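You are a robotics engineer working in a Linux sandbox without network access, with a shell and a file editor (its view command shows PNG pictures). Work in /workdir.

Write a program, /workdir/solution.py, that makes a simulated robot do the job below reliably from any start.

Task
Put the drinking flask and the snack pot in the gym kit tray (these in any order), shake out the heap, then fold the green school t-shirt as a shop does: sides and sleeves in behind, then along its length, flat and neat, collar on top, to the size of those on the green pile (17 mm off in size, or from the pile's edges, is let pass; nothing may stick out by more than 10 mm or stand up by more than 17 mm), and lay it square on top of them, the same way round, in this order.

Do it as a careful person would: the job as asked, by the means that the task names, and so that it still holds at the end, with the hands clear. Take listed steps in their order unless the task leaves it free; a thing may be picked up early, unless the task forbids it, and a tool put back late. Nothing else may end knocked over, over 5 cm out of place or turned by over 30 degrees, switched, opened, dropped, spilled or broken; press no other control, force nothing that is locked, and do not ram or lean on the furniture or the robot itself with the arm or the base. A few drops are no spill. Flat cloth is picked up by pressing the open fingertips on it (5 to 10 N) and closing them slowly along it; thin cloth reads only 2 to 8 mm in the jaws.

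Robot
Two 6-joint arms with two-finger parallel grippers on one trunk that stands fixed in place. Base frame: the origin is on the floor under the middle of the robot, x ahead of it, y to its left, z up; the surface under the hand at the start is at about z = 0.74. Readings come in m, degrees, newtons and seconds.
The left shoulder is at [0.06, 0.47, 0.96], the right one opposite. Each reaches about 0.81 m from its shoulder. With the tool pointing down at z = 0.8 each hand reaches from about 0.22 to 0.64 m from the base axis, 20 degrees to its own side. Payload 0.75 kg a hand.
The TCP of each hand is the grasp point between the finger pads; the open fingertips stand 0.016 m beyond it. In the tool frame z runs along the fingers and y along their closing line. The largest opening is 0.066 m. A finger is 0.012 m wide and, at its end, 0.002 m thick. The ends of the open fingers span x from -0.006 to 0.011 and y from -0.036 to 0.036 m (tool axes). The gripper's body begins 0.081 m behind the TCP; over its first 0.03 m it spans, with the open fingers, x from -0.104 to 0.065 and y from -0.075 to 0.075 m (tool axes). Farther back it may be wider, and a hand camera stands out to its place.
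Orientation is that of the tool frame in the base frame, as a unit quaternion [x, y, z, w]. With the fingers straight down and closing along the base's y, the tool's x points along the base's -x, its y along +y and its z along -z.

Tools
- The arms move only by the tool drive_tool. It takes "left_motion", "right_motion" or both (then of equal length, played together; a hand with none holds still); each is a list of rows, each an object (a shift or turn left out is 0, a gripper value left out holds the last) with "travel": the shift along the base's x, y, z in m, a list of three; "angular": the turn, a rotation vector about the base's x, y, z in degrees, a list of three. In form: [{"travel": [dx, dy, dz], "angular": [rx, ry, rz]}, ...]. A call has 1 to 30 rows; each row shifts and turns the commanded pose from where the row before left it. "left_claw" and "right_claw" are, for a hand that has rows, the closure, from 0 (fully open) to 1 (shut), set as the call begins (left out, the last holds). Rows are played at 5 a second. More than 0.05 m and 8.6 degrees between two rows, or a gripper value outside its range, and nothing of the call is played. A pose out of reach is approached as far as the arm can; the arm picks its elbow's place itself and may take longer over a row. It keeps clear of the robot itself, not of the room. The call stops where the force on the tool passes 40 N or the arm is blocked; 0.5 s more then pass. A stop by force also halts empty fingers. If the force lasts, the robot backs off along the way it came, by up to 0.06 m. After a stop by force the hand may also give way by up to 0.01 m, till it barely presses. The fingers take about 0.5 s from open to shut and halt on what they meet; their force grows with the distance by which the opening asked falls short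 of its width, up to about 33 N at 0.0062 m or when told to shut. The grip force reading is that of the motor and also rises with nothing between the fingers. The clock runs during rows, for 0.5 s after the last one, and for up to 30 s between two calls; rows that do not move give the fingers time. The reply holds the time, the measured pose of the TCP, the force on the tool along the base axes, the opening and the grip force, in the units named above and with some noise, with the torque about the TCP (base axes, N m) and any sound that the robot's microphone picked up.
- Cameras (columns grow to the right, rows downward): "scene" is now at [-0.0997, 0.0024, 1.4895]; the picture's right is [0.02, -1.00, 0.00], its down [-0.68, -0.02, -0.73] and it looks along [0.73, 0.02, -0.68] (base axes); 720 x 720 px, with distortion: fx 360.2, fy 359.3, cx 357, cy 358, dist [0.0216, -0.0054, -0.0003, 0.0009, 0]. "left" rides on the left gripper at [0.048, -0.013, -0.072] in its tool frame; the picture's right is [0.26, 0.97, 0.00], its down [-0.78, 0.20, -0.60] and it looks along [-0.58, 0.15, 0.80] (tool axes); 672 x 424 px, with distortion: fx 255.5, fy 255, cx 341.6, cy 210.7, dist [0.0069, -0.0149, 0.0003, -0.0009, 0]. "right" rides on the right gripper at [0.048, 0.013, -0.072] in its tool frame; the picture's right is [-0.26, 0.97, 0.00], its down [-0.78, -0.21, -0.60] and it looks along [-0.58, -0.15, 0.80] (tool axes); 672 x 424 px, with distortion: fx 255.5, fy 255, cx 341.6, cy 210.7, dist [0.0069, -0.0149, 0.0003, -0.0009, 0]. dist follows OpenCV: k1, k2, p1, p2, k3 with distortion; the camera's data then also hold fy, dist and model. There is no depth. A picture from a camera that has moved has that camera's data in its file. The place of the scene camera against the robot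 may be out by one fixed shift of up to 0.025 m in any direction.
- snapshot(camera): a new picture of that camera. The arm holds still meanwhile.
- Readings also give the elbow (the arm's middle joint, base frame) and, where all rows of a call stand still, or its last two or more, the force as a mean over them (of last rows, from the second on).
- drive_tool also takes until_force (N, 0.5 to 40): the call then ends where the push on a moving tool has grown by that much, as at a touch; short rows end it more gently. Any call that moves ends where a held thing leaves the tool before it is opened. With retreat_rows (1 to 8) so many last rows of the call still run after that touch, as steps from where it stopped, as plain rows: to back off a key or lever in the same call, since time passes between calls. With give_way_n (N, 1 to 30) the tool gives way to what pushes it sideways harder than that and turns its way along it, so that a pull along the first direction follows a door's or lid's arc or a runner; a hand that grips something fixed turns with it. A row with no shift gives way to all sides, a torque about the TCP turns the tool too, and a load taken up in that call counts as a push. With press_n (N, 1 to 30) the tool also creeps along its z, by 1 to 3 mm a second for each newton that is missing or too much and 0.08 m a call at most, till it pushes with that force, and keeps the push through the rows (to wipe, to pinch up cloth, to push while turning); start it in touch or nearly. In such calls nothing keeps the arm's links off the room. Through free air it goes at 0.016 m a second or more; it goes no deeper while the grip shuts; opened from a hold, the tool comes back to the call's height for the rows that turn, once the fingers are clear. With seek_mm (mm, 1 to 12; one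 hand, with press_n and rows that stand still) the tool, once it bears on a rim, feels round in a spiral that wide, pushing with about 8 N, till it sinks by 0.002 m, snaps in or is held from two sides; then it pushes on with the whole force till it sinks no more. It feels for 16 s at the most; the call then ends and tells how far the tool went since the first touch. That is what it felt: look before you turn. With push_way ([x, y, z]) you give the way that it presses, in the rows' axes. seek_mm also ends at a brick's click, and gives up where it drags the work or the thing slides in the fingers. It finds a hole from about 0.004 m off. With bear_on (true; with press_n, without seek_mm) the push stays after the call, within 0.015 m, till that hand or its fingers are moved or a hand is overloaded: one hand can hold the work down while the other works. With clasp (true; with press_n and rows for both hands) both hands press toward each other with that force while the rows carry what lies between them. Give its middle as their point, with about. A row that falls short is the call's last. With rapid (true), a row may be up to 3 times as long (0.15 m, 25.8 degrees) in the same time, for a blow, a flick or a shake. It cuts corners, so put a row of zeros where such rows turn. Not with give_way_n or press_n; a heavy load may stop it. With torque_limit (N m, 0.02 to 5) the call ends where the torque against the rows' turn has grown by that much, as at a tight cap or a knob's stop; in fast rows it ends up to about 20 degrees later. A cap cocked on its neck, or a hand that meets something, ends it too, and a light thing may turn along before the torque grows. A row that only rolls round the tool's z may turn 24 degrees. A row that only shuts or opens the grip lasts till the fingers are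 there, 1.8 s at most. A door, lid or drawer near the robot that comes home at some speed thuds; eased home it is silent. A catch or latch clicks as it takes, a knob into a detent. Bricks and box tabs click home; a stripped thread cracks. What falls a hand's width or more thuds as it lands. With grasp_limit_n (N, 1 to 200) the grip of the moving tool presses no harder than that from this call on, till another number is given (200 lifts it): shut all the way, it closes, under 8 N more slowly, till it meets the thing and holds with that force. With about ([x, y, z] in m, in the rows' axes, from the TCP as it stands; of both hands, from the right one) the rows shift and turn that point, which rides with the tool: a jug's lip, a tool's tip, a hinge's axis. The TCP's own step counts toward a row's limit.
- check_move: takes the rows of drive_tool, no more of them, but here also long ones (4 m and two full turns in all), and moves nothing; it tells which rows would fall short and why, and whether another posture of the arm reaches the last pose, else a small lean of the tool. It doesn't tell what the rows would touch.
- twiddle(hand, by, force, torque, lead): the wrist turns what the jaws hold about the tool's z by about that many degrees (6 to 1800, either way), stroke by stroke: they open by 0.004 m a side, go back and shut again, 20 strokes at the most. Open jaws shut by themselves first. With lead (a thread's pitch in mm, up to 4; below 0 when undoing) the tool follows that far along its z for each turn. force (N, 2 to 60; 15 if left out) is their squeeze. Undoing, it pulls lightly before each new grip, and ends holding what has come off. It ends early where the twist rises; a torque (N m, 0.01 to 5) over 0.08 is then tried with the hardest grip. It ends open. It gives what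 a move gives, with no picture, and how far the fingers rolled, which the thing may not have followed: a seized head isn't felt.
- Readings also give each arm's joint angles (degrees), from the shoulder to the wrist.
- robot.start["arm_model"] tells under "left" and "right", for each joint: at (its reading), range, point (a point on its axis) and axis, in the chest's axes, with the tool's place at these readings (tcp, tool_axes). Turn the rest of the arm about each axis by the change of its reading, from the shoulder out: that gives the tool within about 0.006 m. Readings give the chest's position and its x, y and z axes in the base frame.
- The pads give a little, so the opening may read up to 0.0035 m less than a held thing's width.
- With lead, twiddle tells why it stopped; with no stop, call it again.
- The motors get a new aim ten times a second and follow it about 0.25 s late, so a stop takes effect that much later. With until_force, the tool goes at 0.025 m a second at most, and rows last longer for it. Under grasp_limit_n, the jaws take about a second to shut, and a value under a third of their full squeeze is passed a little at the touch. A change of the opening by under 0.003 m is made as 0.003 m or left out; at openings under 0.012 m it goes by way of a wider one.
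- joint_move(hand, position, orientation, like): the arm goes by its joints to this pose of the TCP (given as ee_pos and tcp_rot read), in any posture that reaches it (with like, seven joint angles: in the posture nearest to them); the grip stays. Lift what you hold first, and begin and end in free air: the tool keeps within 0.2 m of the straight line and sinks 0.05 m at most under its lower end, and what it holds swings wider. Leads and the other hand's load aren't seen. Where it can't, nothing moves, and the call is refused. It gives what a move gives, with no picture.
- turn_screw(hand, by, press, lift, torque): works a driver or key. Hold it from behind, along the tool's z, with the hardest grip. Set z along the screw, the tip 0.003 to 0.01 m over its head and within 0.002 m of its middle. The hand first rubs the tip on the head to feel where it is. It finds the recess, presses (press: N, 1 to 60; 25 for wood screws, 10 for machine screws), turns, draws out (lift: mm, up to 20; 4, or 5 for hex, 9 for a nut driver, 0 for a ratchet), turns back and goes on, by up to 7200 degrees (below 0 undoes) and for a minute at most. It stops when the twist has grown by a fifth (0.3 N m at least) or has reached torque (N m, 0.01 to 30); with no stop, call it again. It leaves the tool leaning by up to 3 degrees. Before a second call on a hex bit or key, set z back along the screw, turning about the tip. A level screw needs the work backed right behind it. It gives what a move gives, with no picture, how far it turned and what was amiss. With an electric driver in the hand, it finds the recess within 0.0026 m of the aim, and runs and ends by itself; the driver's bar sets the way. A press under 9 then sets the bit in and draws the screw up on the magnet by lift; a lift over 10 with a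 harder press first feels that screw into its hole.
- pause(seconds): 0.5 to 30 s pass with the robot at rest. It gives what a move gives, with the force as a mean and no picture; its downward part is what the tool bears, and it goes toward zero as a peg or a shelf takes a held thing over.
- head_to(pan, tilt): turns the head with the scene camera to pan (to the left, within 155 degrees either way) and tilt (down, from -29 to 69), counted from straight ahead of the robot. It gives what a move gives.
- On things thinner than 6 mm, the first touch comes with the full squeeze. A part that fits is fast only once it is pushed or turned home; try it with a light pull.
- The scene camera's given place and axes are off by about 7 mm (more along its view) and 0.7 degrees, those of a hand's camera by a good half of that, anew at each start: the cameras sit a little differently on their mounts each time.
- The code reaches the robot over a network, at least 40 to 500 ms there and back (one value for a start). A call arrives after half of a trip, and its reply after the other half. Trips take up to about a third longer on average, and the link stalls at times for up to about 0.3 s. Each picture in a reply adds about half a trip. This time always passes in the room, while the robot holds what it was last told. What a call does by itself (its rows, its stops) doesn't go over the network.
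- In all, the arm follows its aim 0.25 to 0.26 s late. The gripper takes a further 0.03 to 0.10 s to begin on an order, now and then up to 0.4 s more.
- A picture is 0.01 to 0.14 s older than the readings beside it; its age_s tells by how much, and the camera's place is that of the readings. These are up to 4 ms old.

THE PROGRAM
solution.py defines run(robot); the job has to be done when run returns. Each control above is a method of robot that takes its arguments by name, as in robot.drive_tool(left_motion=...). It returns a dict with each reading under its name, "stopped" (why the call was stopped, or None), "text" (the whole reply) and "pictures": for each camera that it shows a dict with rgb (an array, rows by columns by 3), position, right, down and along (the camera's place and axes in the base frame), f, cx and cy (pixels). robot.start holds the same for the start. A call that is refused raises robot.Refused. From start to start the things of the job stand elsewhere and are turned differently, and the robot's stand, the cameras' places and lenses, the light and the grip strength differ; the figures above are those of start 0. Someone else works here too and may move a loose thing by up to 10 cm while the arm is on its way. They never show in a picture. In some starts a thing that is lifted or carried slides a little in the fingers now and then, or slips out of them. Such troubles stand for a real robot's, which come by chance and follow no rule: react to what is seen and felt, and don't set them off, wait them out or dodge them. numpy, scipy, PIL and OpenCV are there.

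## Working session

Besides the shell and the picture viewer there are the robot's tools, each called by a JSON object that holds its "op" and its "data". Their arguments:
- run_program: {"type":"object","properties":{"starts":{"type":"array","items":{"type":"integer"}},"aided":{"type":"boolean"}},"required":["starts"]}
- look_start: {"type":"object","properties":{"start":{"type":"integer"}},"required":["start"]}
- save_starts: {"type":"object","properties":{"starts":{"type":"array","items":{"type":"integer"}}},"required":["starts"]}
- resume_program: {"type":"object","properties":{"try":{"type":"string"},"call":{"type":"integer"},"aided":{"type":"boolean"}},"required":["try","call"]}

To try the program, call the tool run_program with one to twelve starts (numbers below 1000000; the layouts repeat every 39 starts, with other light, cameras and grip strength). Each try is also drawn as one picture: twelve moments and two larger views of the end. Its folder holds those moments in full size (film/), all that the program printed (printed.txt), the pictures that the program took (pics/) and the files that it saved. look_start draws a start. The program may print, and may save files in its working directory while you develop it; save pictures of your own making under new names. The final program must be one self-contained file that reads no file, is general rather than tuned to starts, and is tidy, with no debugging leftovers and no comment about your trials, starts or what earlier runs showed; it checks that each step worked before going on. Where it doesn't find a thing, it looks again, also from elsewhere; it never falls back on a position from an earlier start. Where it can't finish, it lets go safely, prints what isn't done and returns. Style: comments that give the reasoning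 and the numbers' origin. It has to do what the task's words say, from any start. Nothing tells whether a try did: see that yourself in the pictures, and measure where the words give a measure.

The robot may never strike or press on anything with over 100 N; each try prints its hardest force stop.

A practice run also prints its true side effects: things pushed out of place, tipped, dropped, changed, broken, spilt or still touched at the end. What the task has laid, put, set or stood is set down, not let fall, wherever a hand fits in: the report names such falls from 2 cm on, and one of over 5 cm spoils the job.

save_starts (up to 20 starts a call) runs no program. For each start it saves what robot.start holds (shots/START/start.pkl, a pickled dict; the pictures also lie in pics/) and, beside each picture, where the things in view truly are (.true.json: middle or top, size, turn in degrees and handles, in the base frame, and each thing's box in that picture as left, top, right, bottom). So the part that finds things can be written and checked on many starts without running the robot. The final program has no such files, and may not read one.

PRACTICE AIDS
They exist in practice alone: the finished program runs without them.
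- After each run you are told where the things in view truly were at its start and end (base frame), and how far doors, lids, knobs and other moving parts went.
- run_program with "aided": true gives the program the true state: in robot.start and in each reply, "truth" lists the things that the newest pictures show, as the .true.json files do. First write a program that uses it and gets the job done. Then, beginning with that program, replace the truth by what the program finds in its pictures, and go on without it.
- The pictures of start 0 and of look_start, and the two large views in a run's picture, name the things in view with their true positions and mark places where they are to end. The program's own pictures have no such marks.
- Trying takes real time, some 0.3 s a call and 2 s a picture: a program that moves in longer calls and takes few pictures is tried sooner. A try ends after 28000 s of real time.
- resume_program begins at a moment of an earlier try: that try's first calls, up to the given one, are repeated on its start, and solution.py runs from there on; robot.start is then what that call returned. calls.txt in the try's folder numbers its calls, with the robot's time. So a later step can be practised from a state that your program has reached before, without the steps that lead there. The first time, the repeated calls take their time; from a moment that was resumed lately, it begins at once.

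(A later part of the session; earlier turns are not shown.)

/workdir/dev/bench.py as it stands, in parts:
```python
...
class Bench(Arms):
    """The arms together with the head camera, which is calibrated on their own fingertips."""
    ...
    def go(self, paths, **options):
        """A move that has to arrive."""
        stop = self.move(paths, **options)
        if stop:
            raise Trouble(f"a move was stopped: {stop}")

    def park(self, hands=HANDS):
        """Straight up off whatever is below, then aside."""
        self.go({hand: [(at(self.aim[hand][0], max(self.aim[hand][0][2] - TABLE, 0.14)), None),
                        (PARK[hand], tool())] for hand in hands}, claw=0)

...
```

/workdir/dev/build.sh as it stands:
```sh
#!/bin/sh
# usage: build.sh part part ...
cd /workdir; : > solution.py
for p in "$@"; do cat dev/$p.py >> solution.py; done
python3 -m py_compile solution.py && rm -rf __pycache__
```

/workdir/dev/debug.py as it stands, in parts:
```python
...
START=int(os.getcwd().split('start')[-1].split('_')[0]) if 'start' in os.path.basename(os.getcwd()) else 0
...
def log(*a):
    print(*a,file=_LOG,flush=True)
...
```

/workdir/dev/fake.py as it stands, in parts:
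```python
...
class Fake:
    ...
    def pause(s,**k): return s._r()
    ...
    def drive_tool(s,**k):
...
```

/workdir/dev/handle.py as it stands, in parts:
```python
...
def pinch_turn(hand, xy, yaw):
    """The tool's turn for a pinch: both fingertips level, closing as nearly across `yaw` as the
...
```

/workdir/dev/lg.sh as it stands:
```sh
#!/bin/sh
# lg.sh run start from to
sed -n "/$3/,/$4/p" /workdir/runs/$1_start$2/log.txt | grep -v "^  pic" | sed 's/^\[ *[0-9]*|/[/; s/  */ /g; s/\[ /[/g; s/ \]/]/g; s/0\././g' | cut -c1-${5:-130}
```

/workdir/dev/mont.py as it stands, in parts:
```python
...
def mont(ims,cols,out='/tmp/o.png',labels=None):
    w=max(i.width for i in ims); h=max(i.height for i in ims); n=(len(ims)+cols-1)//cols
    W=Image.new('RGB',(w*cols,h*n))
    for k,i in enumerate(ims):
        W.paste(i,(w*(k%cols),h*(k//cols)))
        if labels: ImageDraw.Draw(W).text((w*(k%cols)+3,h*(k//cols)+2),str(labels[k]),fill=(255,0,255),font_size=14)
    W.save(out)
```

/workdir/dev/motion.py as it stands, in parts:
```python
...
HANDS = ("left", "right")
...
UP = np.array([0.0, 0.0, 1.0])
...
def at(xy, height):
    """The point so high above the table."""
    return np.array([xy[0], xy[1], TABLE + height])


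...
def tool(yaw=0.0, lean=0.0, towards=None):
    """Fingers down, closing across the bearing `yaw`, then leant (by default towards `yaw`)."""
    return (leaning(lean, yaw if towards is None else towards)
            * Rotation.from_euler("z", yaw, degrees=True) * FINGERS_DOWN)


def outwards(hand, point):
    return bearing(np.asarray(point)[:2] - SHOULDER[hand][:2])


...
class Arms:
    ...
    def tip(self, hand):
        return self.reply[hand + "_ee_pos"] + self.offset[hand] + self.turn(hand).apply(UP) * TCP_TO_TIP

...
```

```bash
cd /workdir; for s in 39 51; do echo == $s; sed -n '/ONE/,$p' runs/008_start$s/log.txt | sed 's/^\[ *[0-9]*|/[/; s/  */ /g; s/\[ /[/g; s/ \]/]/g; s/0\././g' | cut -c1-200 | grep -v "^ File\|^ *\^" | head -60; done
```

```text
== 39
ONE [.405 .251]
[56.9] pinch L [.406 .234 .783] e=[0 2 8] l=1 F=[1 -1 3] w=42.0
[58.0] pinch L [.408 .232 .742] e=[2 1 14] l=1 F=[-1 2 16] w=41.5
[64.0] pinch L [.41 .232 .742] e=[5 1 14] l=1 F=[-1 2 12] w=4.3
[67.4] draw_out L [.42 .076 1.3] e=[3 1 0] l=64 F=[-6 8 -10] w=3.7
[69.8] shake L [.419 .074 1.295] e=[2 -1 -5] l=64 F=[-7 7 -10] w=4.0
[74.4] draw_out L [.321 .418 .776] e=[1 -2 11] l=2 F=[1 -1 4] w=3.7
 pic 053_scene.png [[.357, -.029, .743], [.335, .097, .742], [.319, .422, .78], [.461, -.029, .744]] [.472, .225, .742] open .41 top .795
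strip .473
[78.6] pinch R [.438 -.021 .776] e=[-1 0 1] l=1 F=[2 0 2] w=42.0
[79.8] pinch R [.439 -.02 .743] e=[-2 2 8] l=1 F=[-6 -8 13] w=42.0
[85.8] pinch R [.44 -.019 .743] e=[-1 3 8] l=1 F=[-1 0 11] w=4.5
[88.8] spread L [.42 .358 1.241] e=[0 -1 1] l=55 F=[-4 1 -6] w=3.7 R [.424 -.094 1.222] e=[4 6 -18] l=55 F=[0 1 -4] w=3.0
[89.8] spread L [.423 .392 1.245] e=[3 -6 5] l=56 F=[6 -3 6] w=3.7 R [.424 -.094 1.223] e=[4 6 -17] l=55 F=[1 2 -4] w=3.0
gained .0346 now .486
[9.8] spread L [.424 .426 1.245] e=[4 -13 5] l=56 F=[7 -7 6] w=3.7 R [.419 -.089 1.224] e=[-1 11 -16] l=55 F=[1 4 -4] w=3.0
gained .0286 now .515
[91.7] spread L [.424 .455 1.244] e=[4 -23 4] l=55 F=[4 -10 4] w=3.5 R [.412 -.082 1.225] e=[-8 18 -15] l=55 F=[-1 7 -5] w=3.0
gained .0224 now .537
[92.7] spread L [.421 .416 1.244] e=[1 -6 4] l=56 F=[4 -1 4] w=3.5 R [.42 -.089 1.225] e=[0 11 -15] l=55 F=[1 3 -3] w=3.0
[95.0] shake L [.421 .415 1.242] e=[1 -7 2] l=56 F=[-4 -2 -7] w=3.5 R [.419 -.093 1.237] e=[-1 7 -3] l=56 F=[-6 -4 -10] w=3.0
 pic 066_scene.png [[.402, .007, .942], [.41, .307, .943], [.42, .418, 1.236], [.427, -.106, 1.231]] [.437, .159, 1.175] open .14 top 1.255
[98.6] spread L [.251 .389 .77] e=[1 -3 10] l=2 F=[3 -5 2] w=3.5 R [.246 -.127 .761] e=[-4 3 1] l=2 F=[2 7 -3] w=3.0
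TWO 0 None
[10.6] let_go L [.249 .392 .769] e=[-1 0 9] l=2 F=[1 -2 1] w=36.5 R [.249 -.131 .76] e=[-1 -1 0] l=2 F=[2 4 -2] w=36.0
[104.5] park L [.328 .4 .966] e=[-2 0 6] l=1 F=[-6 2 -3] w=66.0 R [.327 -.418 .958] e=[-3 2 -2] l=1 F=[0 0 -5] w=66.0
 pic 071_scene.png [[.546, -.02, .743], [.478, .289, .751], [.221, .296, .751], [.274, -.177, .752]] [.313, .077, .746] open .73 top .772
corners [[.265, -.183], [.312, -.118], [.542, -.015], [.48, .285], [.222, .294]] [78. 127. 112. 103. 49.]
PAIR {'left': array([.526, -.006]), 'right': array([.269, -.166])}
[107.9] pinch L [.523 -.004 .78] e=[-3 2 5] l=24 F=[0 -1 3] w=42.0 R [.269 -.167 .78] e=[0 -2 5] l=1 F=[1 1 3] w=42.0
[109.3] pinch L [.527 -.009 .749] e=[0 0 0] l=25 F=[10 -10 0] w=42.0 R [.27 -.166 .747] e=[0 0 0] l=1 F=[-2 -4 2] w=41.8 stopped in row 3 (right hand): the force on the tool passed its limit at 40 N (
Traceback (most recent call last):
<run_path>.Trouble: a move was stopped: stopped in row 3 (right hand): the force on the tool passed its limit at 40 N (the readings are from after the stop); the commanded pose is now the measured one

== 51
ONE [.406 .256]
[56.6] pinch L [.407 .238 .784] e=[0 1 9] l=1 F=[2 -2 4] w=42.2
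[57.9] pinch L [.408 .237 .74] e=[1 0 13] l=1 F=[0 1 12] w=42.2
[6.5] pinch L [.41 .236 .74] e=[3 -1 13] l=1 F=[1 1 12] w=4.1
[64.0] draw_out L [.418 .072 1.296] e=[1 -3 -4] l=64 F=[-6 8 -9] w=4.1
[66.5] shake L [.419 .071 1.298] e=[1 -4 -2] l=64 F=[-7 8 -11] w=4.1
[71.2] draw_out L [.319 .417 .775] e=[-1 -3 10] l=3 F=[3 0 4] w=3.7
 pic 051_scene.png [[.406, .015, .742], [.388, .137, .742], [.317, .424, .781], [.386, -.029, .744]] [.441, .213, .744] open .38 top .791
strip .457
[75.2] pinch R [.373 -.022 .778] e=[2 -3 3] l=1 F=[2 2 4] w=42.2
[76.5] pinch R [.372 -.02 .741] e=[2 -3 7] l=1 F=[-7 -11 13] w=41.8
[82.6] pinch R [.371 -.017 .741] e=[2 0 7] l=1 F=[-3 -4 12] w=5.1
[85.9] spread L [.42 .336 1.24] e=[0 -3 0] l=55 F=[-4 1 -4] w=3.7 R [.425 -.095 1.221] e=[5 5 -19] l=54 F=[0 2 -4] w=3.1
[87.0] spread L [.423 .372 1.243] e=[3 -7 3] l=56 F=[6 -4 5] w=3.7 R [.424 -.095 1.222] e=[4 5 -18] l=55 F=[0 2 -5] w=3.1
gained .0364 now .468
[88.1] spread L [.422 .406 1.244] e=[2 -13 4] l=56 F=[6 -5 6] w=3.7 R [.42 -.091 1.223] e=[0 9 -17] l=55 F=[-1 3 -4] w=3.1
gained .0296 now .497
[89.2] spread L [.422 .437 1.243] e=[2 -22 3] l=55 F=[4 -8 2] w=3.7 R [.413 -.083 1.224] e=[-7 17 -16] l=55 F=[-1 6 -4] w=3.1
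gained .0236 now .521
[9.3] spread L [.418 .401 1.244] e=[-2 -5 4] l=56 F=[-2 -1 0] w=3.7 R [.419 -.09 1.224] e=[-1 10 -16] l=55 F=[1 3 -4] w=3.1
[92.6] shake L [.418 .398 1.242] e=[-2 -8 2] l=56 F=[-4 -2 -9] w=3.7 R [.415 -.095 1.232] e=[-5 5 -8] l=56 F=[-6 -4 -9] w=3.1
 pic 064_scene.png [[.419, .033, .947], [.417, .322, .964], [.409, .407, 1.252], [.422, -.107, 1.227]] [.448, .157, 1.19] open .16 top 1.269
[96.2] spread L [.251 .374 .77] e=[1 -2 10] l=2 F=[3 -4 2] w=3.7 R [.25 -.13 .759] e=[0 0 -1] l=2 F=[4 10 -3] w=2.7
TWO 0 None
[98.3] let_go L [.25 .374 .769] e=[0 -2 9] l=2 F=[1 -2 -1] w=35.7 R [.249 -.132 .758] e=[-1 -2 -2] l=2 F=[3 6 -5] w=35.7
[102.0] park L [.325 .398 .965] e=[-5 -2 5] l=1 F=[-7 1 -4] w=66.0 R [.327 -.42 .957] e=[-3 0 -3] l=1 F=[-1 0 -6] w=66.0
 pic 069_scene.png [[.504, -.023, .742], [.534, .291, .748], [.264, .397, .752], [.218, -.077, .752]] [.322, .157, .746] open .72 top .763
corners [[.217, -.074], [.5, -.017], [.535, .289], [.264, .415]] [49. 116. 105. 8.]
PAIR {'left': array([.52 , .279]), 'right': array([.221, -.057])}
[105.4] pinch L [.519 .279 .783] e=[0 0 0] l=1 F=[2 -2 4] w=41.8 R [.222 -.058 .813] e=[0 0 0] l=0 F=[0 1 4] w=41.8 right hand out of reach, approached as far as the arm can: row 12 (row 12: the arm w
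Traceback (most recent call last):
<run_path>.Trouble: a move was stopped: out of reach
```

View /workdir/runs/008_start51/pics/069_scene.png

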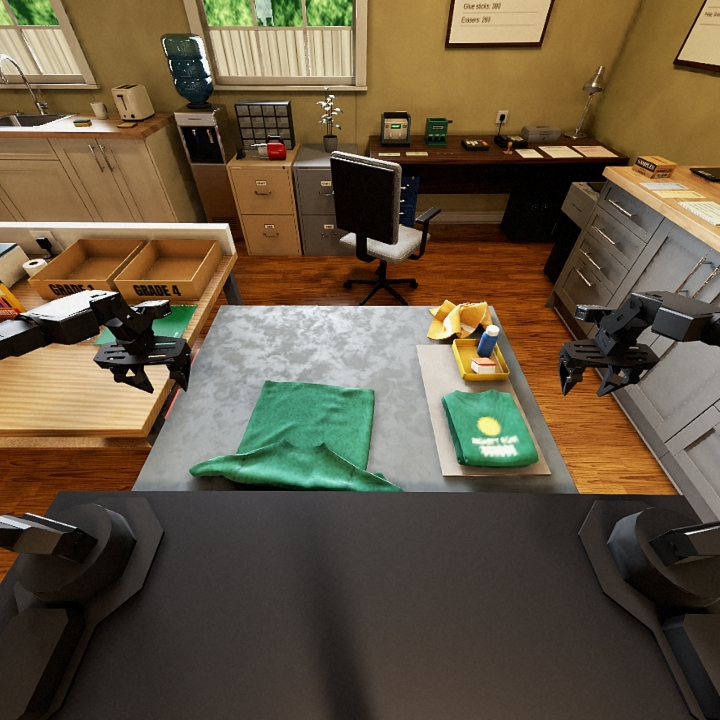

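```bash
cd /workdir; cat dev/mont.py; grep -h "out of reach" runs/008_start5[13]/log.txt | cut -c1-700; ls runs/008_start51 runs/008_start51/pics | head -80; tail -5 runs/008_start51/calls.txt | cut -c1-300
```

```text
import sys
from PIL import Image, ImageDraw
def mont(ims,cols,out='/tmp/o.png',labels=None):
    w=max(i.width for i in ims); h=max(i.height for i in ims); n=(len(ims)+cols-1)//cols
    W=Image.new('RGB',(w*cols,h*n))
    for k,i in enumerate(ims):
        W.paste(i,(w*(k%cols),h*(k//cols)))
        if labels: ImageDraw.Draw(W).text((w*(k%cols)+3,h*(k//cols)+2),str(labels[k]),fill=(255,0,255),font_size=14)
    W.save(out)
[ 967|105.4] pinch        L [0.519 0.279 0.783] e=[0 0 0] l=1 F=[ 2 -2  4] w=41.8 R [ 0.222 -0.058  0.813] e=[0 0 0] l=0 F=[0 1 4] w=41.8 right hand out of reach, approached as far as the arm can: row 12 (row 12: the arm would meet the robot's body; short by 0.034 m and 0.0 degrees)
<run_path>.Trouble: a move was stopped: out of reach
[ 912| 95.0] pinch        L [ 0.505 -0.004  0.745] e=[0 0 0] l=19 F=[-11  11  13] w=41.9 R [ 0.244 -0.124  0.746] e=[0 0 0] l=1 F=[2 3 4] w=42.0 right hand out of reach, approached as far as the arm can: row 3 (row 3: the arm would meet the robot's body; short by 0.011 m and 0.0 degrees)
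<run_path>.Trouble: a move was stopped: out of reach
runs/008_start51:
cal.pkl
calls.txt
film
film.png
log.txt
pics
pics.pkl
printed.txt
solution.py

runs/008_start51/pics:
000_left.json
000_left.png
000_right.json
000_right.png
000_scene.json
000_scene.png
003_scene.json
003_scene.png
005_scene.json
005_scene.png
007_scene.json
007_scene.png
009_scene.json
009_scene.png
016_scene.json
016_scene.png
022_scene.json
022_scene.png
029_scene.json
029_scene.png
035_scene.json
035_scene.png
037_scene.json
037_scene.png
039_scene.json
039_scene.png
042_scene.json
042_scene.png
051_scene.json
051_scene.png
064_scene.json
064_scene.png
069_scene.json
069_scene.png
56 96.2 s drive_tool
57 98.3 s drive_tool
58 102.0 s drive_tool
59 102.1 s snapshot
60 105.4 s drive_tool
```

```bash
cd /workdir; cat > /tmp/m1.py <<'E'
import sys; sys.path.insert(0,'/workdir/dev')
from mont import *
import glob,os
ims=[];L=[]
for s in (39,51,53,42,43,74,40,58):
    fs=sorted(glob.glob(f'/workdir/runs/008_start{s}/pics/*_scene.png'))[-3:]
    for f in fs:
        ims.append(Image.open(f).crop((100,200,600,510)).resize((400,248))); L.append(f'{s} {os.path.basename(f)[:3]}')
mont(ims,3,'/tmp/o.png',L)
E
python3 /tmp/m1.py
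```

```text
(no output)
```

View /tmp/o.png

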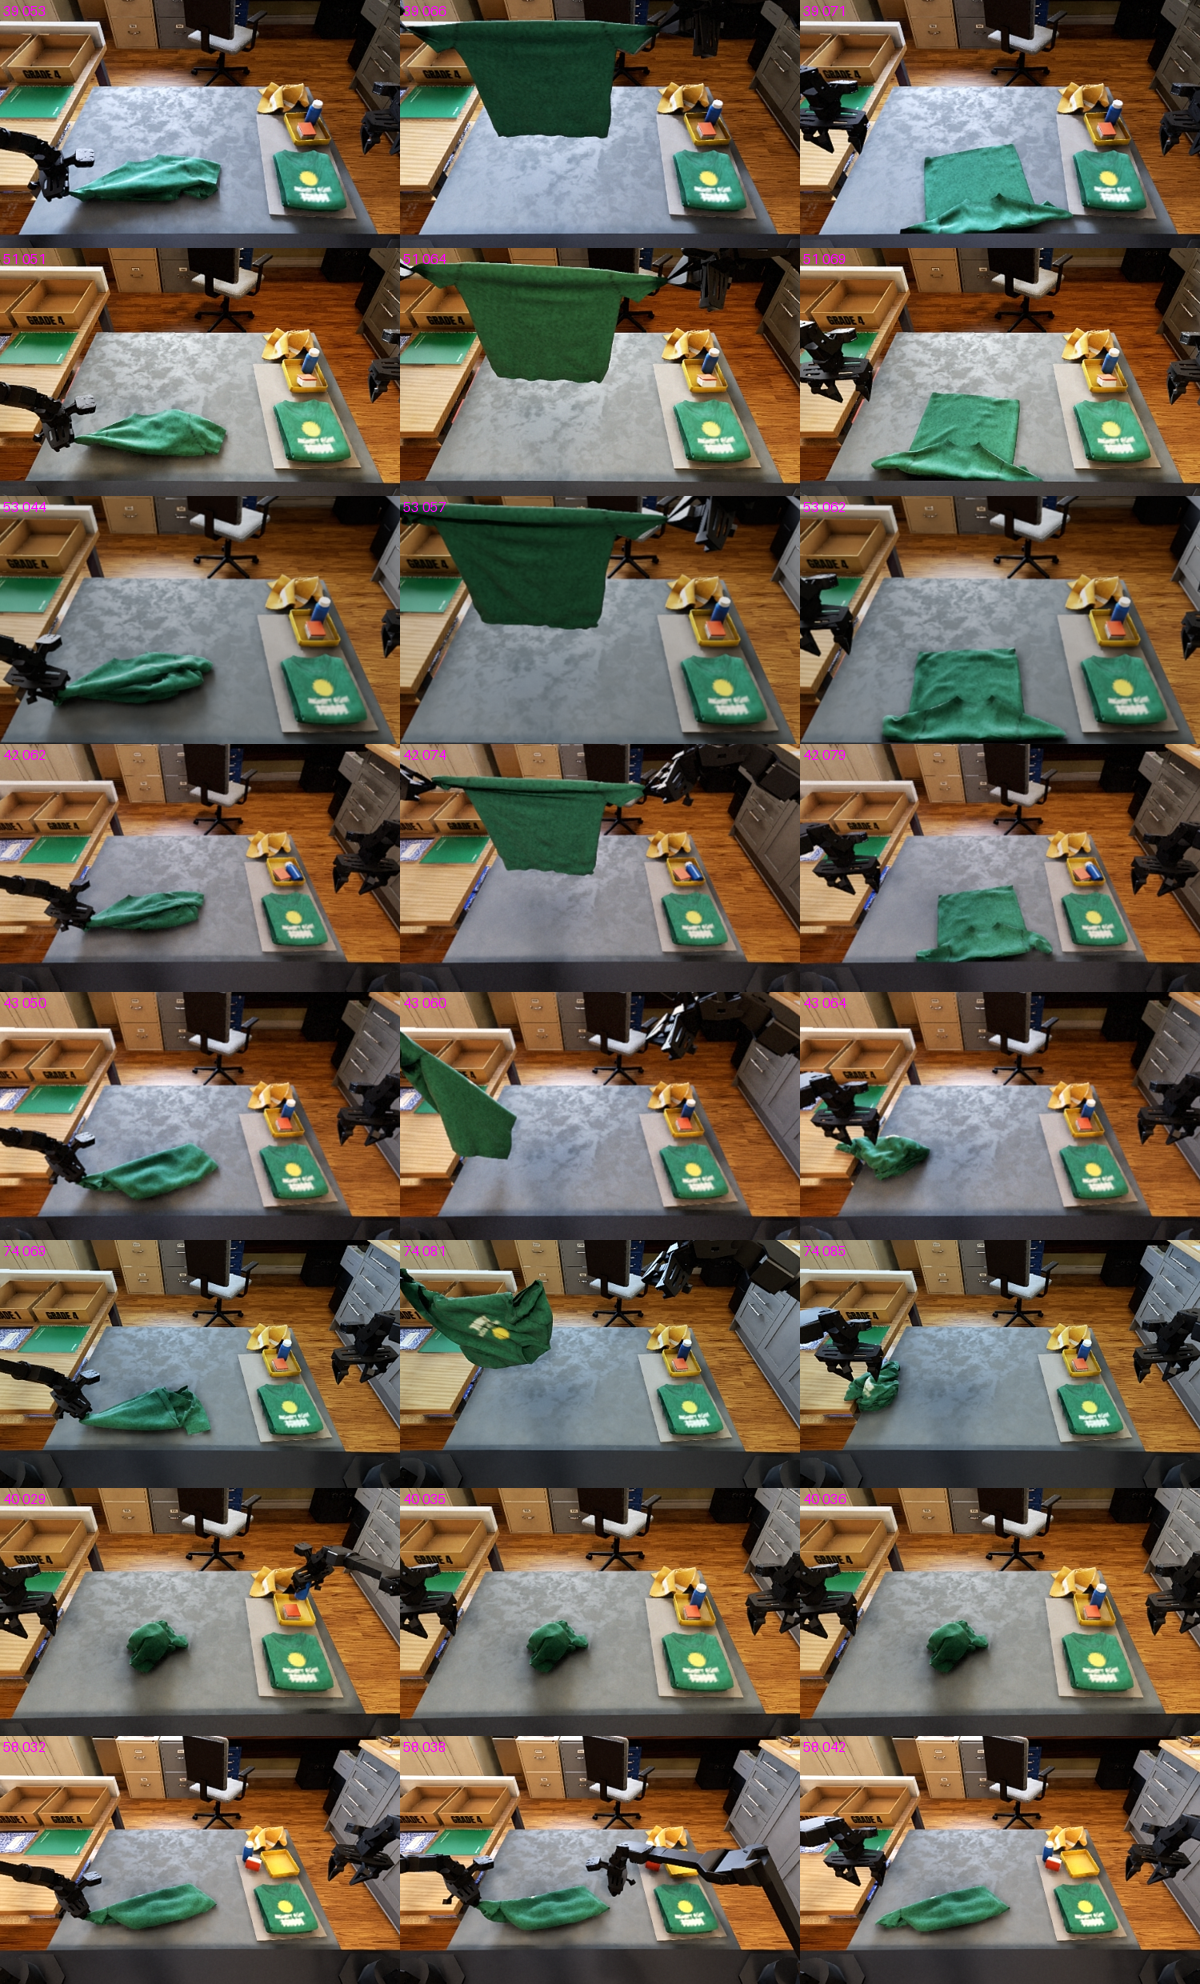

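```bash
cd /workdir; for s in 43 74 40 58; do echo == $s; sed -n '/ONE/,$p' runs/008_start$s/log.txt | sed 's/^\[ *[0-9]*|/[/; s/  */ /g; s/\[ /[/g; s/ \]/]/g; s/ 0\./ ./g; s/\[0\./[./g' | cut -c1-190 | grep -v "^ File\|^ *\^\|^ *~\|^ try\|^Trace\|^ bench\|^ raise\|^ got" | head -24; done
```

```text
== 43
ONE [.385 .251]
[51.5] pinch L [.392 .237 .783] e=[-2 1 8] l=1 F=[1 0 3] w=42.0
[52.7] pinch L [.395 .235 .741] e=[-2 0 13] l=1 F=[-6 4 15] w=41.8
[58.7] pinch L [.399 .237 .74] e=[3 2 12] l=1 F=[-2 3 13] w=4.3
[62.1] draw_out L [.419 .074 1.3] e=[1 -1 0] l=64 F=[-5 7 -9] w=2.6
[64.5] shake L [.417 .075 1.299] e=[-1 0 -1] l=65 F=[-6 6 -8] w=2.6
[69.1] draw_out L [.319 .419 .776] e=[-1 -1 11] l=3 F=[1 0 4] w=2.6
 pic 050_scene.png [[.351, .192, .743], [.398, -0.053, .742], [.461, .014, .745], [.309, .409, .768]] [.396, .226, .748] open .42 top .783
strip .473
[72.7] pinch R [.397 -0.032 .779] e=[-2 -2 4] l=1 F=[0 0 4] w=41.5
[73.9] pinch R [.4 -0.029 .741] e=[0 -1 9] l=1 F=[-7 -9 11] w=41.3
[79.9] pinch R [.404 -0.029 .74] e=[3 -1 9] l=1 F=[-4 -5 10] w=4.3
[83.1] spread L [.419 .355 1.243] e=[-1 0 3] l=56 F=[-3 0 -6] w=2.6 R [.424 -0.094 1.226] e=[4 6 -14] l=55 F=[0 2 -3] w=3.4
[84.1] spread L [.423 .391 1.244] e=[3 -4 4] l=56 F=[5 -3 5] w=2.6 R [.424 -0.094 1.226] e=[4 6 -14] l=55 F=[1 2 -3] w=3.4
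gained .0355 now .484
[85.1] spread L [.423 .428 1.243] e=[3 -7 3] l=56 F=[6 -4 5] w=2.6 R [.422 -0.092 1.227] e=[2 8 -13] l=55 F=[2 3 -3] w=3.4
gained .0352 now .52
[86.9] spread L [.423 .474 1.243] e=[0 0 0] l=56 F=[2 0 3] w=2.6 R [.426 -0.094 1.23] e=[0 0 0] l=56 F=[4 4 5] w=0.0 stopped in row 2 (right hand): the held thing left the tool; the commande
gained .0493 now .569
 pic 060_scene.png [[.404, .459, .928], [.412, .36, .773], [.494, .386, .795], [.426, .477, 1.226]] [.456, .484, .996] open .15 top 1.255
TWO 0 stopped in row 2 (right hand): the held thing left the tool; the commanded pose is now the measured one
[88.9] let_go L [.423 .475 1.243] e=[0 0 0] l=56 F=[0 0 1] w=36.5 R [.426 -0.094 1.231] e=[0 0 0] l=56 F=[3 4 5] w=36.0
[92.9] park L [.328 .4 .966] e=[-2 0 6] l=1 F=[0 0 4] w=65.5 R [.329 -0.422 .969] e=[-1 -2 9] l=1 F=[0 0 2] w=66.0
 pic 064_scene.png [[.468, .463, .749], [.394, .397, .742], [.483, .361, .741], [.453, .61, .784]] [.481, .491, .755] open .25 top .815
== 74
ONE [.355 .168]
[58.0] pinch L [.37 .174 .783] e=[-1 0 8] l=1 F=[2 -2 4] w=42.0
[59.4] pinch L [.374 .172 .742] e=[1 -2 14] l=1 F=[0 0 20] w=40.1
[65.3] pinch L [.376 .172 .742] e=[3 -2 14] l=2 F=[-2 2 17] w=6.1
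[68.5] draw_out L [.42 .072 1.297] e=[3 -3 -3] l=66 F=[-6 7 -6] w=4.9
[70.9] shake L [.42 .071 1.297] e=[2 -4 -3] l=66 F=[-8 7 -11] w=4.9
[75.5] draw_out L [.322 .419 .774] e=[2 -1 9] l=4 F=[1 -1 5] w=3.4
 pic 057_scene.png [[.388, .153, .79], [.417, .061, .742], [.51, .182, .746], [.356, .403, .765]] [.383, .329, .776] open .42 top .8
strip .374
[77.2] let_go L [.319 .419 .772] e=[-1 -1 7] l=4 F=[3 -1 2] w=36.5
[79.8] park L [.327 .399 .962] e=[-3 -1 2] l=1 F=[0 0 -4] w=65.9
ONE [.421 .059]
[82.7] pinch L [.413 .077 .782] e=[-1 1 7] l=1 F=[0 -2 3] w=42.0
[83.8] pinch L [.416 .075 .742] e=[0 0 13] l=1 F=[-6 5 13] w=42.0
[89.9] pinch L [.416 .072 .743] e=[0 -2 13] l=1 F=[1 0 12] w=3.6
[93.1] draw_out L [.422 .069 1.29] e=[4 -6 -10] l=64 F=[-1 1 -4] w=2.1
[95.4] shake L [.417 .072 1.298] e=[0 -3 -2] l=65 F=[-7 7 -11] w=2.1
[100.0] draw_out L [.32 .417 .777] e=[0 -3 12] l=3 F=[1 0 5] w=2.1
 pic 069_scene.png [[.467, .207, .749], [.343, .425, .761], [.425, .132, .773], [.303, -0.015, .741]] [.425, .052, .759] open .42 top .787
strip .44
[103.3] pinch R [.309 -0.006 .78] e=[1 -1 5] l=0 F=[1 1 3] w=42.0
[104.5] pinch R [.309 -0.007 .739] e=[2 -2 8] l=1 F=[-2 -4 12] w=42.0
[110.5] pinch R [.308 -0.005 .739] e=[2 0 8] l=1 F=[-2 -4 10] w=5.1
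[113.8] spread L [.417 .322 1.241] e=[-3 -3 1] l=57 F=[-5 2 -5] w=2.1 R [.425 -0.096 1.225] e=[5 4 -15] l=56 F=[3 4 0] w=4.7
== 40
ONE [.355 .174]
[54.2] pinch L [.371 .183 .786] e=[-1 3 11] l=1 F=[2 -1 4] w=42.0
[55.6] pinch L [.37 .182 .74] e=[-3 5 15] l=0 F=[-9 9 21] w=43.4
[56.9] pinch L [.368 .189 .739] e=[0 0 0] l=1 F=[-4 5 11] w=14.0 stopped in row 1 (left hand): the force on the tool passed its limit at 40 N (the readings are from after the stop); the comm
 if pinch(b,{'left':c.grip_at(tip)}): draw_out(b)
<run_path>.Trouble: a move was stopped: stopped in row 1 (left hand): the force on the tool passed its limit at 40 N (the readings are from after the stop); the commanded pose is now the mea

== 58
ONE [.385 .251]
[35.0] pinch L [.396 .238 .783] e=[2 3 8] l=1 F=[2 -1 4] w=41.8
[36.4] pinch L [.396 .233 .742] e=[4 1 14] l=1 F=[-2 1 17] w=41.8
[42.6] pinch L [.399 .234 .741] e=[7 2 13] l=1 F=[-2 2 12] w=4.3
[46.2] draw_out L [.421 .073 1.299] e=[4 -2 -1] l=65 F=[-6 7 -9] w=2.5
[48.8] shake L [.425 .081 1.302] e=[8 6 2] l=65 F=[-7 7 -11] w=2.5
[53.6] draw_out L [.32 .42 .777] e=[0 0 12] l=3 F=[3 0 4] w=2.5
 pic 032_scene.png [[.384, .194, .741], [.399, -0.054, .742], [.422, .012, .75], [.328, .418, .771]] [.426, .235, .742] open .39 top .789
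strip .479
[57.5] pinch R [.396 -0.035 .778] e=[-2 0 3] l=1 F=[1 3 3] w=41.8
[58.9] pinch R [.396 -0.035 .735] e=[-4 -1 2] l=1 F=[-4 -4 6] w=41.8
[60.5] pinch R [.395 -0.036 .733] e=[-4 -1 0] l=1 F=[-8 -10 4] w=1.5
[62.0] spread L [.32 .419 .854] e=[0 0 0] l=4 F=[1 0 4] w=2.5 R [.393 -0.039 .805] e=[0 0 0] l=1 F=[-8 -12 0] w=0.0 stopped in row 3 (right hand): the held thing left the tool; the commanded
 pic 038_scene.png [[.378, .224, .741], [.381, -0.028, .742], [.412, .037, .75], [.327, .417, .847]] [.423, .267, .742] open .38 top .865
TWO 0 stopped in row 3 (right hand): the held thing left the tool; the commanded pose is now the measured one
[64.4] let_go L [.32 .42 .852] e=[-1 0 -1] l=4 F=[3 -1 3] w=36.3 R [.394 -0.037 .806] e=[1 2 0] l=1 F=[-4 -6 2] w=36.0
[67.8] park L [.328 .402 .95] e=[-2 2 -10] l=1 F=[1 0 -6] w=66.0 R [.332 -0.415 .965] e=[2 5 5] l=1 F=[8 1 0] w=66.0
 pic 042_scene.png [[.378, .224, .741], [.381, -0.028, .742], [.412, .037, .75], [.327, .452, .755]] [.424, .267, .742] open .39 top .776
corners [[.375, -0.025], [.487, .083], [.315, .465]] [101. 136. 95.]
PAIR {'left': array([.322, .448]), 'right': array([.47 , .088])}
[72.0] pinch L [.323 .447 .776] e=[1 -1 1] l=0 F=[2 0 4] w=41.8 R [.47 .09 .777] e=[0 2 2] l=39 F=[2 3 4] w=41.8
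[73.4] pinch L [.323 .449 .74] e=[3 -1 5] l=0 F=[-6 0 34] w=40.3 R [.47 .092 .746] e=[0 6 12] l=40 F=[-12 -18 18] w=42.2
[74.5] pinch L [.325 .449 .74] e=[0 0 0] l=1 F=[-3 0 15] w=2.2 R [.47 .094 .745] e=[0 0 0] l=40 F=[0 -1 1] w=29.8 stopped in row 1 (right hand): the force on the tool passed its limit at 40 
<run_path>.Trouble: a move was stopped: stopped in row 1 (right hand): the force on the tool passed its limit at 40 N (the readings are from after the stop); the commanded pose is now the me
```

```bash
cd /workdir; dev/lg.sh 008 42 fix ONE 150 | tail -32
```

```text
[28.2] settle R [.658 -.239 .777] e=[-5 -3 -12] l=21 F=[-5 -1 -2] w=65.6
[29.7] take R [.657 -.238 .777] e=[-6 -2 -12] l=21 F=[-4 -1 0] w=42.9
[3.9] set_down R [.652 -.24 .816] e=[-5 -2 -24] l=20 F=[16 7 -5] w=42.9
[33.1] set_down R [.639 -.391 .827] e=[-6 0 -19] l=20 F=[17 2 -4] w=42.9
 locate tray [.605 -.369 1.302] q=.64 err [-4. -.]
[35.0] set_down R [.649 -.389 .78] e=[-2 1 2] l=22 F=[-9 -1 8] w=42.8
[35.9] set_down R [.647 -.389 .774] e=[-4 1 -5] l=21 F=[-7 -1 2] w=55.8
[37.3] stow R [.615 -.401 .885] e=[-5 0 -22] l=20 F=[2 0 -5] w=55.8
[39.7] park L [.329 .398 .963] e=[-1 -2 3] l=1 F=[2 0 -1] w=66.0 R [.333 -.419 .96] e=[3 1 0] l=0 F=[7 1 0] w=65.8
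 locate tray [.606 -.368 1.945] q=.56 err [-3. 2.]
 locate pot [.581 -.371 -1.172] q=.67 err [-3. .]
 locate flask [.676 -.41 -8.123] q=.35 err [33. -16.]
[41.6] find L [.33 .4 .97] e=[0 0 10] l=1 F=[0 0 5] w=66.0 R [.329 -.419 .965] e=[-1 1 5] l=0 F=[0 0 3] w=65.8
 locate flask [.676 -.41 -8.591] q=.35 err [33. -16.]
[44.0] take R [.635 -.413 .884] e=[-4 0 -6] l=21 F=[-11 -1 0] w=65.8
 locate flask [.676 -.41 11.443] q=.35 err [33. -16.]
 locate tray [.605 -.368 1.566] q=.59 err [-4. 2.]
[46.0] take R [.684 -.411 .778] e=[-5 -1 -5] l=21 F=[-14 -1 3] w=65.8
[46.8] settle R [.684 -.409 .777] e=[-3 -1 -11] l=21 F=[11 1 -2] w=65.8
[47.9] take R [.685 -.414 .777] e=[-2 -5 -11] l=21 F=[15 0 0] w=2.1
[49.3] stow R [.652 -.414 .884] e=[-5 3 -23] l=20 F=[2 0 -5] w=66.0
[51.7] park L [.329 .4 .968] e=[-1 0 8] l=1 F=[0 -1 2] w=66.0 R [.334 -.42 .96] e=[4 0 0] l=0 F=[8 1 0] w=66.0
 locate tray [.809 -.359 -8.032] q=.29 err [199. -2.]
[53.3] find L [.331 .399 .969] e=[1 -1 9] l=1 F=[0 0 5] w=66.0 R [.331 -.419 .965] e=[1 1 5] l=0 F=[0 0 4] w=66.0
 locate tray [.808 -.359 -7.794] q=.29 err [198. -2.]
[54.7] find L [.33 .399 1.041] e=[0 -1 1] l=1 F=[1 0 -5] w=66.0 R [.329 -.419 1.036] e=[-1 1 -4] l=1 F=[1 0 -4] w=66.0
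 locate tray [.596 -.366 -87.608] q=.31 err [-14. -9.]
[56.1] find L [.331 .399 1.124] e=[1 -1 4] l=1 F=[-6 2 -6] w=66.0 R [.329 -.419 1.118] e=[-1 1 -2] l=0 F=[-5 -1 -6] w=66.0
STOW FAILED the tray is not to be seen
[57.7] park L [.331 .398 .971] e=[1 -2 11] l=1 F=[0 0 3] w=66.0 R [.329 -.421 .965] e=[-1 -1 5] l=1 F=[0 -1 4] w=66.0
 locate pile [.36 -.319 2.123] q=.61 err [-1. 6.]
ONE [.402 .241]
```

```bash
cd /workdir; ls runs; grep -l press_n runs/*/solution.py | head; grep -n press_n dev/*.py | cut -c1-220
```

```text
003_start0
004_start0
004_start1
004_start3
005_start0
005_start1
005_start10
005_start11
005_start16
005_start3
005_start4
005_start5
005_start6
005_start7
005_start8
005_start9
006_start0
006_start11
006_start2
006_start4
006_start5
006_start8
007_start12
007_start13
007_start14
007_start15
007_start17
007_start18
007_start19
007_start20
007_start21
007_start22
007_start33
007_start35
008_start39
008_start40
008_start42
008_start43
008_start51
008_start53
008_start58
008_start74
runs/004_start0/solution.py
runs/004_start1/solution.py
runs/004_start3/solution.py
runs/005_start0/solution.py
runs/005_start1/solution.py
runs/005_start10/solution.py
runs/005_start11/solution.py
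runs/005_start16/solution.py
runs/005_start3/solution.py
runs/005_start4/solution.py
dev/lib0.py:64:        if s.last['stopped'] or 'press_n' in kw:
```

```bash
cd /workdir; cat > dev/e7.py <<'E'

import re
@guarded
def run(robot):
    log('wall',time.strftime('%H:%M:%S'))
    b=Bench(robot); b.park()
    def show(tag,r,hands=HANDS):
        b.reply=r
        ex=[l for l in r['text'].split('\n') if not l.startswith(('left_','right_','clock','chest','head','left joints allow','right joints allow','stops so far'))]
        log('[%4.0f|%5.1f]'%(time.time()-_T0,r['clock']),tag,*['%s %s e=%s F=%s w=%.1f'%(h[0],np.round(b.tip(h),4),np.round((b.tip(h)-b.aim[h][0])*1000,1),np.round(r[h+'_contact_force']),r[h+'_width']*1000) for h in hands],*ex)
    Z={'travel':[0,0,0]}
    for L,R in (((.33,.44),(.32,-.08)),((.68,.42),(.55,-.03))):
        G={'left':L,'right':R}
        T={h:pinch_turn(h,G[h],outwards(h,G[h])) for h in HANDS}
        b.go({h:[(at(G[h],.11),T[h]),(at(G[h],.002),None)] for h in HANDS},claw=.36)
        show('press',robot.drive_tool(left_motion=[Z]*3,right_motion=[Z]*3,press_n=5,push_way=[0,0,-1]))
        show('press',robot.drive_tool(left_motion=[Z]*3,right_motion=[Z]*3,press_n=5,push_way=[0,0,-1]))
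        show('close',robot.drive_tool(left_motion=[Z],right_motion=[Z],press_n=5,push_way=[0,0,-1],left_claw=1,right_claw=1))
        show('pause',robot.pause(seconds=.5))
        b.go({h:[(at(G[h],.09),None)] for h in HANDS})
        b.go({h:[(at(G[h],.03),None)] for h in HANDS},claw=.36)
        show('one',robot.drive_tool(left_motion=[{'travel':[0,0,-.03]},Z,Z],right_motion=[{'travel':[0,0,-.03]},Z,Z],press_n=5,push_way=[0,0,-1]))
        for h in HANDS: b.aim[h]=(b.aim[h][0]-UP*.03,b.aim[h][1])
        show('close',robot.drive_tool(left_motion=[Z]*2,right_motion=[Z]*2,left_claw=1,right_claw=1))
        b.go({h:[(at(G[h],.09),None)] for h in HANDS})
        b.go({h:[(at(G[h],.03),None)] for h in HANDS},claw=.36)
        b.park()
    if START%2: return log('wall',time.strftime('%H:%M:%S'))
    for h,y,z,yaw,lean in [('right',y,z,yaw,lean) for y,z in ((-.12,0),(.05,0),(-.31,.06)) for yaw,lean in ((0,0),(45,0),(90,0),(60,25),(90,25),(0,20),(0,40))]+[('left',y,0,yaw,lean) for y in (.25,0.) for yaw,lean in ((0,0),(-45,0),(-90,0),(-60,25),(-90,25),(0,25))]:
        t=tool(yaw,lean); a=b.aim[h]; p=at((.31,y),z); d=(p-t.apply(UP)*.016)-(a[0]-a[1].apply(UP)*.016)
        rows=[dict(travel=(d*(1,1,0)).tolist(),angular=(t*a[1].inv()).as_rotvec(degrees=True).tolist()),dict(travel=[0,0,d[2]])]+[dict(travel=[-.01,0,0])]*12
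        r=robot.check_move(**{h+'_motion':rows}); tx=r['text'] if isinstance(r,dict) else str(r)
        log(h,y,z,yaw,lean,tx[:170].replace('\n',' '))
    log('wall',time.strftime('%H:%M:%S'))
E
dev/build.sh motion camera things bench stow cloth handle debug e7
```

```text
(no output)
```

{"op": "resume_program", "data": {"try": "008_start40", "call": 1, "aided": true}}

```text
start 40: the program ran to its end; ended at 29 s after 14 calls; force stops 1, the hardest at 40 N; side effects: none; picture: runs/009_start40/film.png
truly, at the start (base frame, m): drinking flask middle [0.671, -0.233, 0.797], turned -92.0 degrees; gym tray top [0.625, -0.359, 0.75], turned -92.0 degrees; snack pot middle [0.583, -0.231, 0.762], turned -92.0 degrees; green school t-shirt middle [0.46, 0.163, 0.774], its own corners (two of the hem, then the upper outer ends) [[0.467, 0.207, 0.741], [0.487, 0.157, 0.742], [0.469, 0.048, 0.741], [0.402, 0.203, 0.741]], the middle of its top edge [0.459, 0.133, 0.796], 18% lying open; folded green t-shirt middle [0.389, -0.305, 0.777], turned -90.0 degrees
truly, at the end (base frame, m): drinking flask middle [0.671, -0.233, 0.797], turned -92.0 degrees; gym tray top [0.625, -0.359, 0.75], turned -92.0 degrees; snack pot middle [0.583, -0.231, 0.762], turned -92.0 degrees; green school t-shirt middle [0.46, 0.163, 0.774], its own corners (two of the hem, then the upper outer ends) [[0.467, 0.207, 0.741], [0.487, 0.157, 0.742], [0.469, 0.048, 0.741], [0.402, 0.203, 0.741]], the middle of its top edge [0.459, 0.133, 0.796], 18% lying open; pile board middle [0.489, -0.303, 0.743], turned -92.0 degrees; spiral notebook middle [0.745, 0.7, 0.783], turned -180.0 degrees; folded green t-shirt middle [0.399, -0.302, 0.756], turned -93.0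 degrees; folded green t-shirt middle [0.389, -0.305, 0.777], turned -90.0 degrees; gym kit tray middle [0.625, -0.359, 0.761], turned -92.0 degrees; striped face towel middle [0.817, -0.339, 0.764], its own corners [[0.881, -0.231, 0.743], [0.812, -0.385, 0.742], [0.855, -0.449, 0.743], [0.73, -0.204, 0.746]], 28% lying open
ERR Trouble('a move was stopped: stopped in row 14 (left hand): the force on the tool passed its limit a
```

{"op": "resume_program", "data": {"try": "008_start39", "call": 1, "aided": true}}

```text
start 39: the program ran to its end; ended at 39 s after 25 calls; force stops 2, the hardest at 40 N; side effects: none; picture: runs/010_start39/film.png
truly, at the start (base frame, m): drinking flask middle [0.669, -0.246, 0.797], turned -93.0 degrees; gym tray top [0.62, -0.371, 0.75], turned -93.0 degrees; snack pot middle [0.581, -0.242, 0.762], turned -93.0 degrees; green school t-shirt middle [0.457, 0.141, 0.772], its own corners (two of the hem, then the upper outer ends) [[0.536, 0.145, 0.741], [0.464, 0.137, 0.741], [0.408, 0.239, 0.741], [0.512, 0.064, 0.741]], the middle of its top edge [0.373, 0.163, 0.745], 21% lying open; folded green t-shirt middle [0.385, -0.311, 0.777], turned -92.0 degrees; folded green t-shirt middle [0.395, -0.31, 0.756], turned -94.0 degrees; pile board middle [0.485, -0.312, 0.743], turned -93.0 degrees; gym kit tray middle [0.62, -0.371, 0.761], turned -93.0 degrees
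truly, at the end (base frame, m): drinking flask middle [0.669, -0.246, 0.797], turned -93.0 degrees; gym tray top [0.62, -0.371, 0.75], turned -93.0 degrees; snack pot middle [0.581, -0.242, 0.762], turned -93.0 degrees; green school t-shirt middle [0.457, 0.141, 0.772], its own corners (two of the hem, then the upper outer ends) [[0.536, 0.145, 0.741], [0.464, 0.137, 0.741], [0.408, 0.239, 0.741], [0.512, 0.064, 0.741]], the middle of its top edge [0.373, 0.163, 0.745], 21% lying open; folded green t-shirt middle [0.385, -0.311, 0.777], turned -92.0 degrees; folded green t-shirt middle [0.395, -0.31, 0.756], turned -94.0 degrees; pile board middle [0.485, -0.312, 0.743], turned -93.0 degrees; gym kit tray middle [0.62, -0.371, 0.761], turned -93.0 degrees
```

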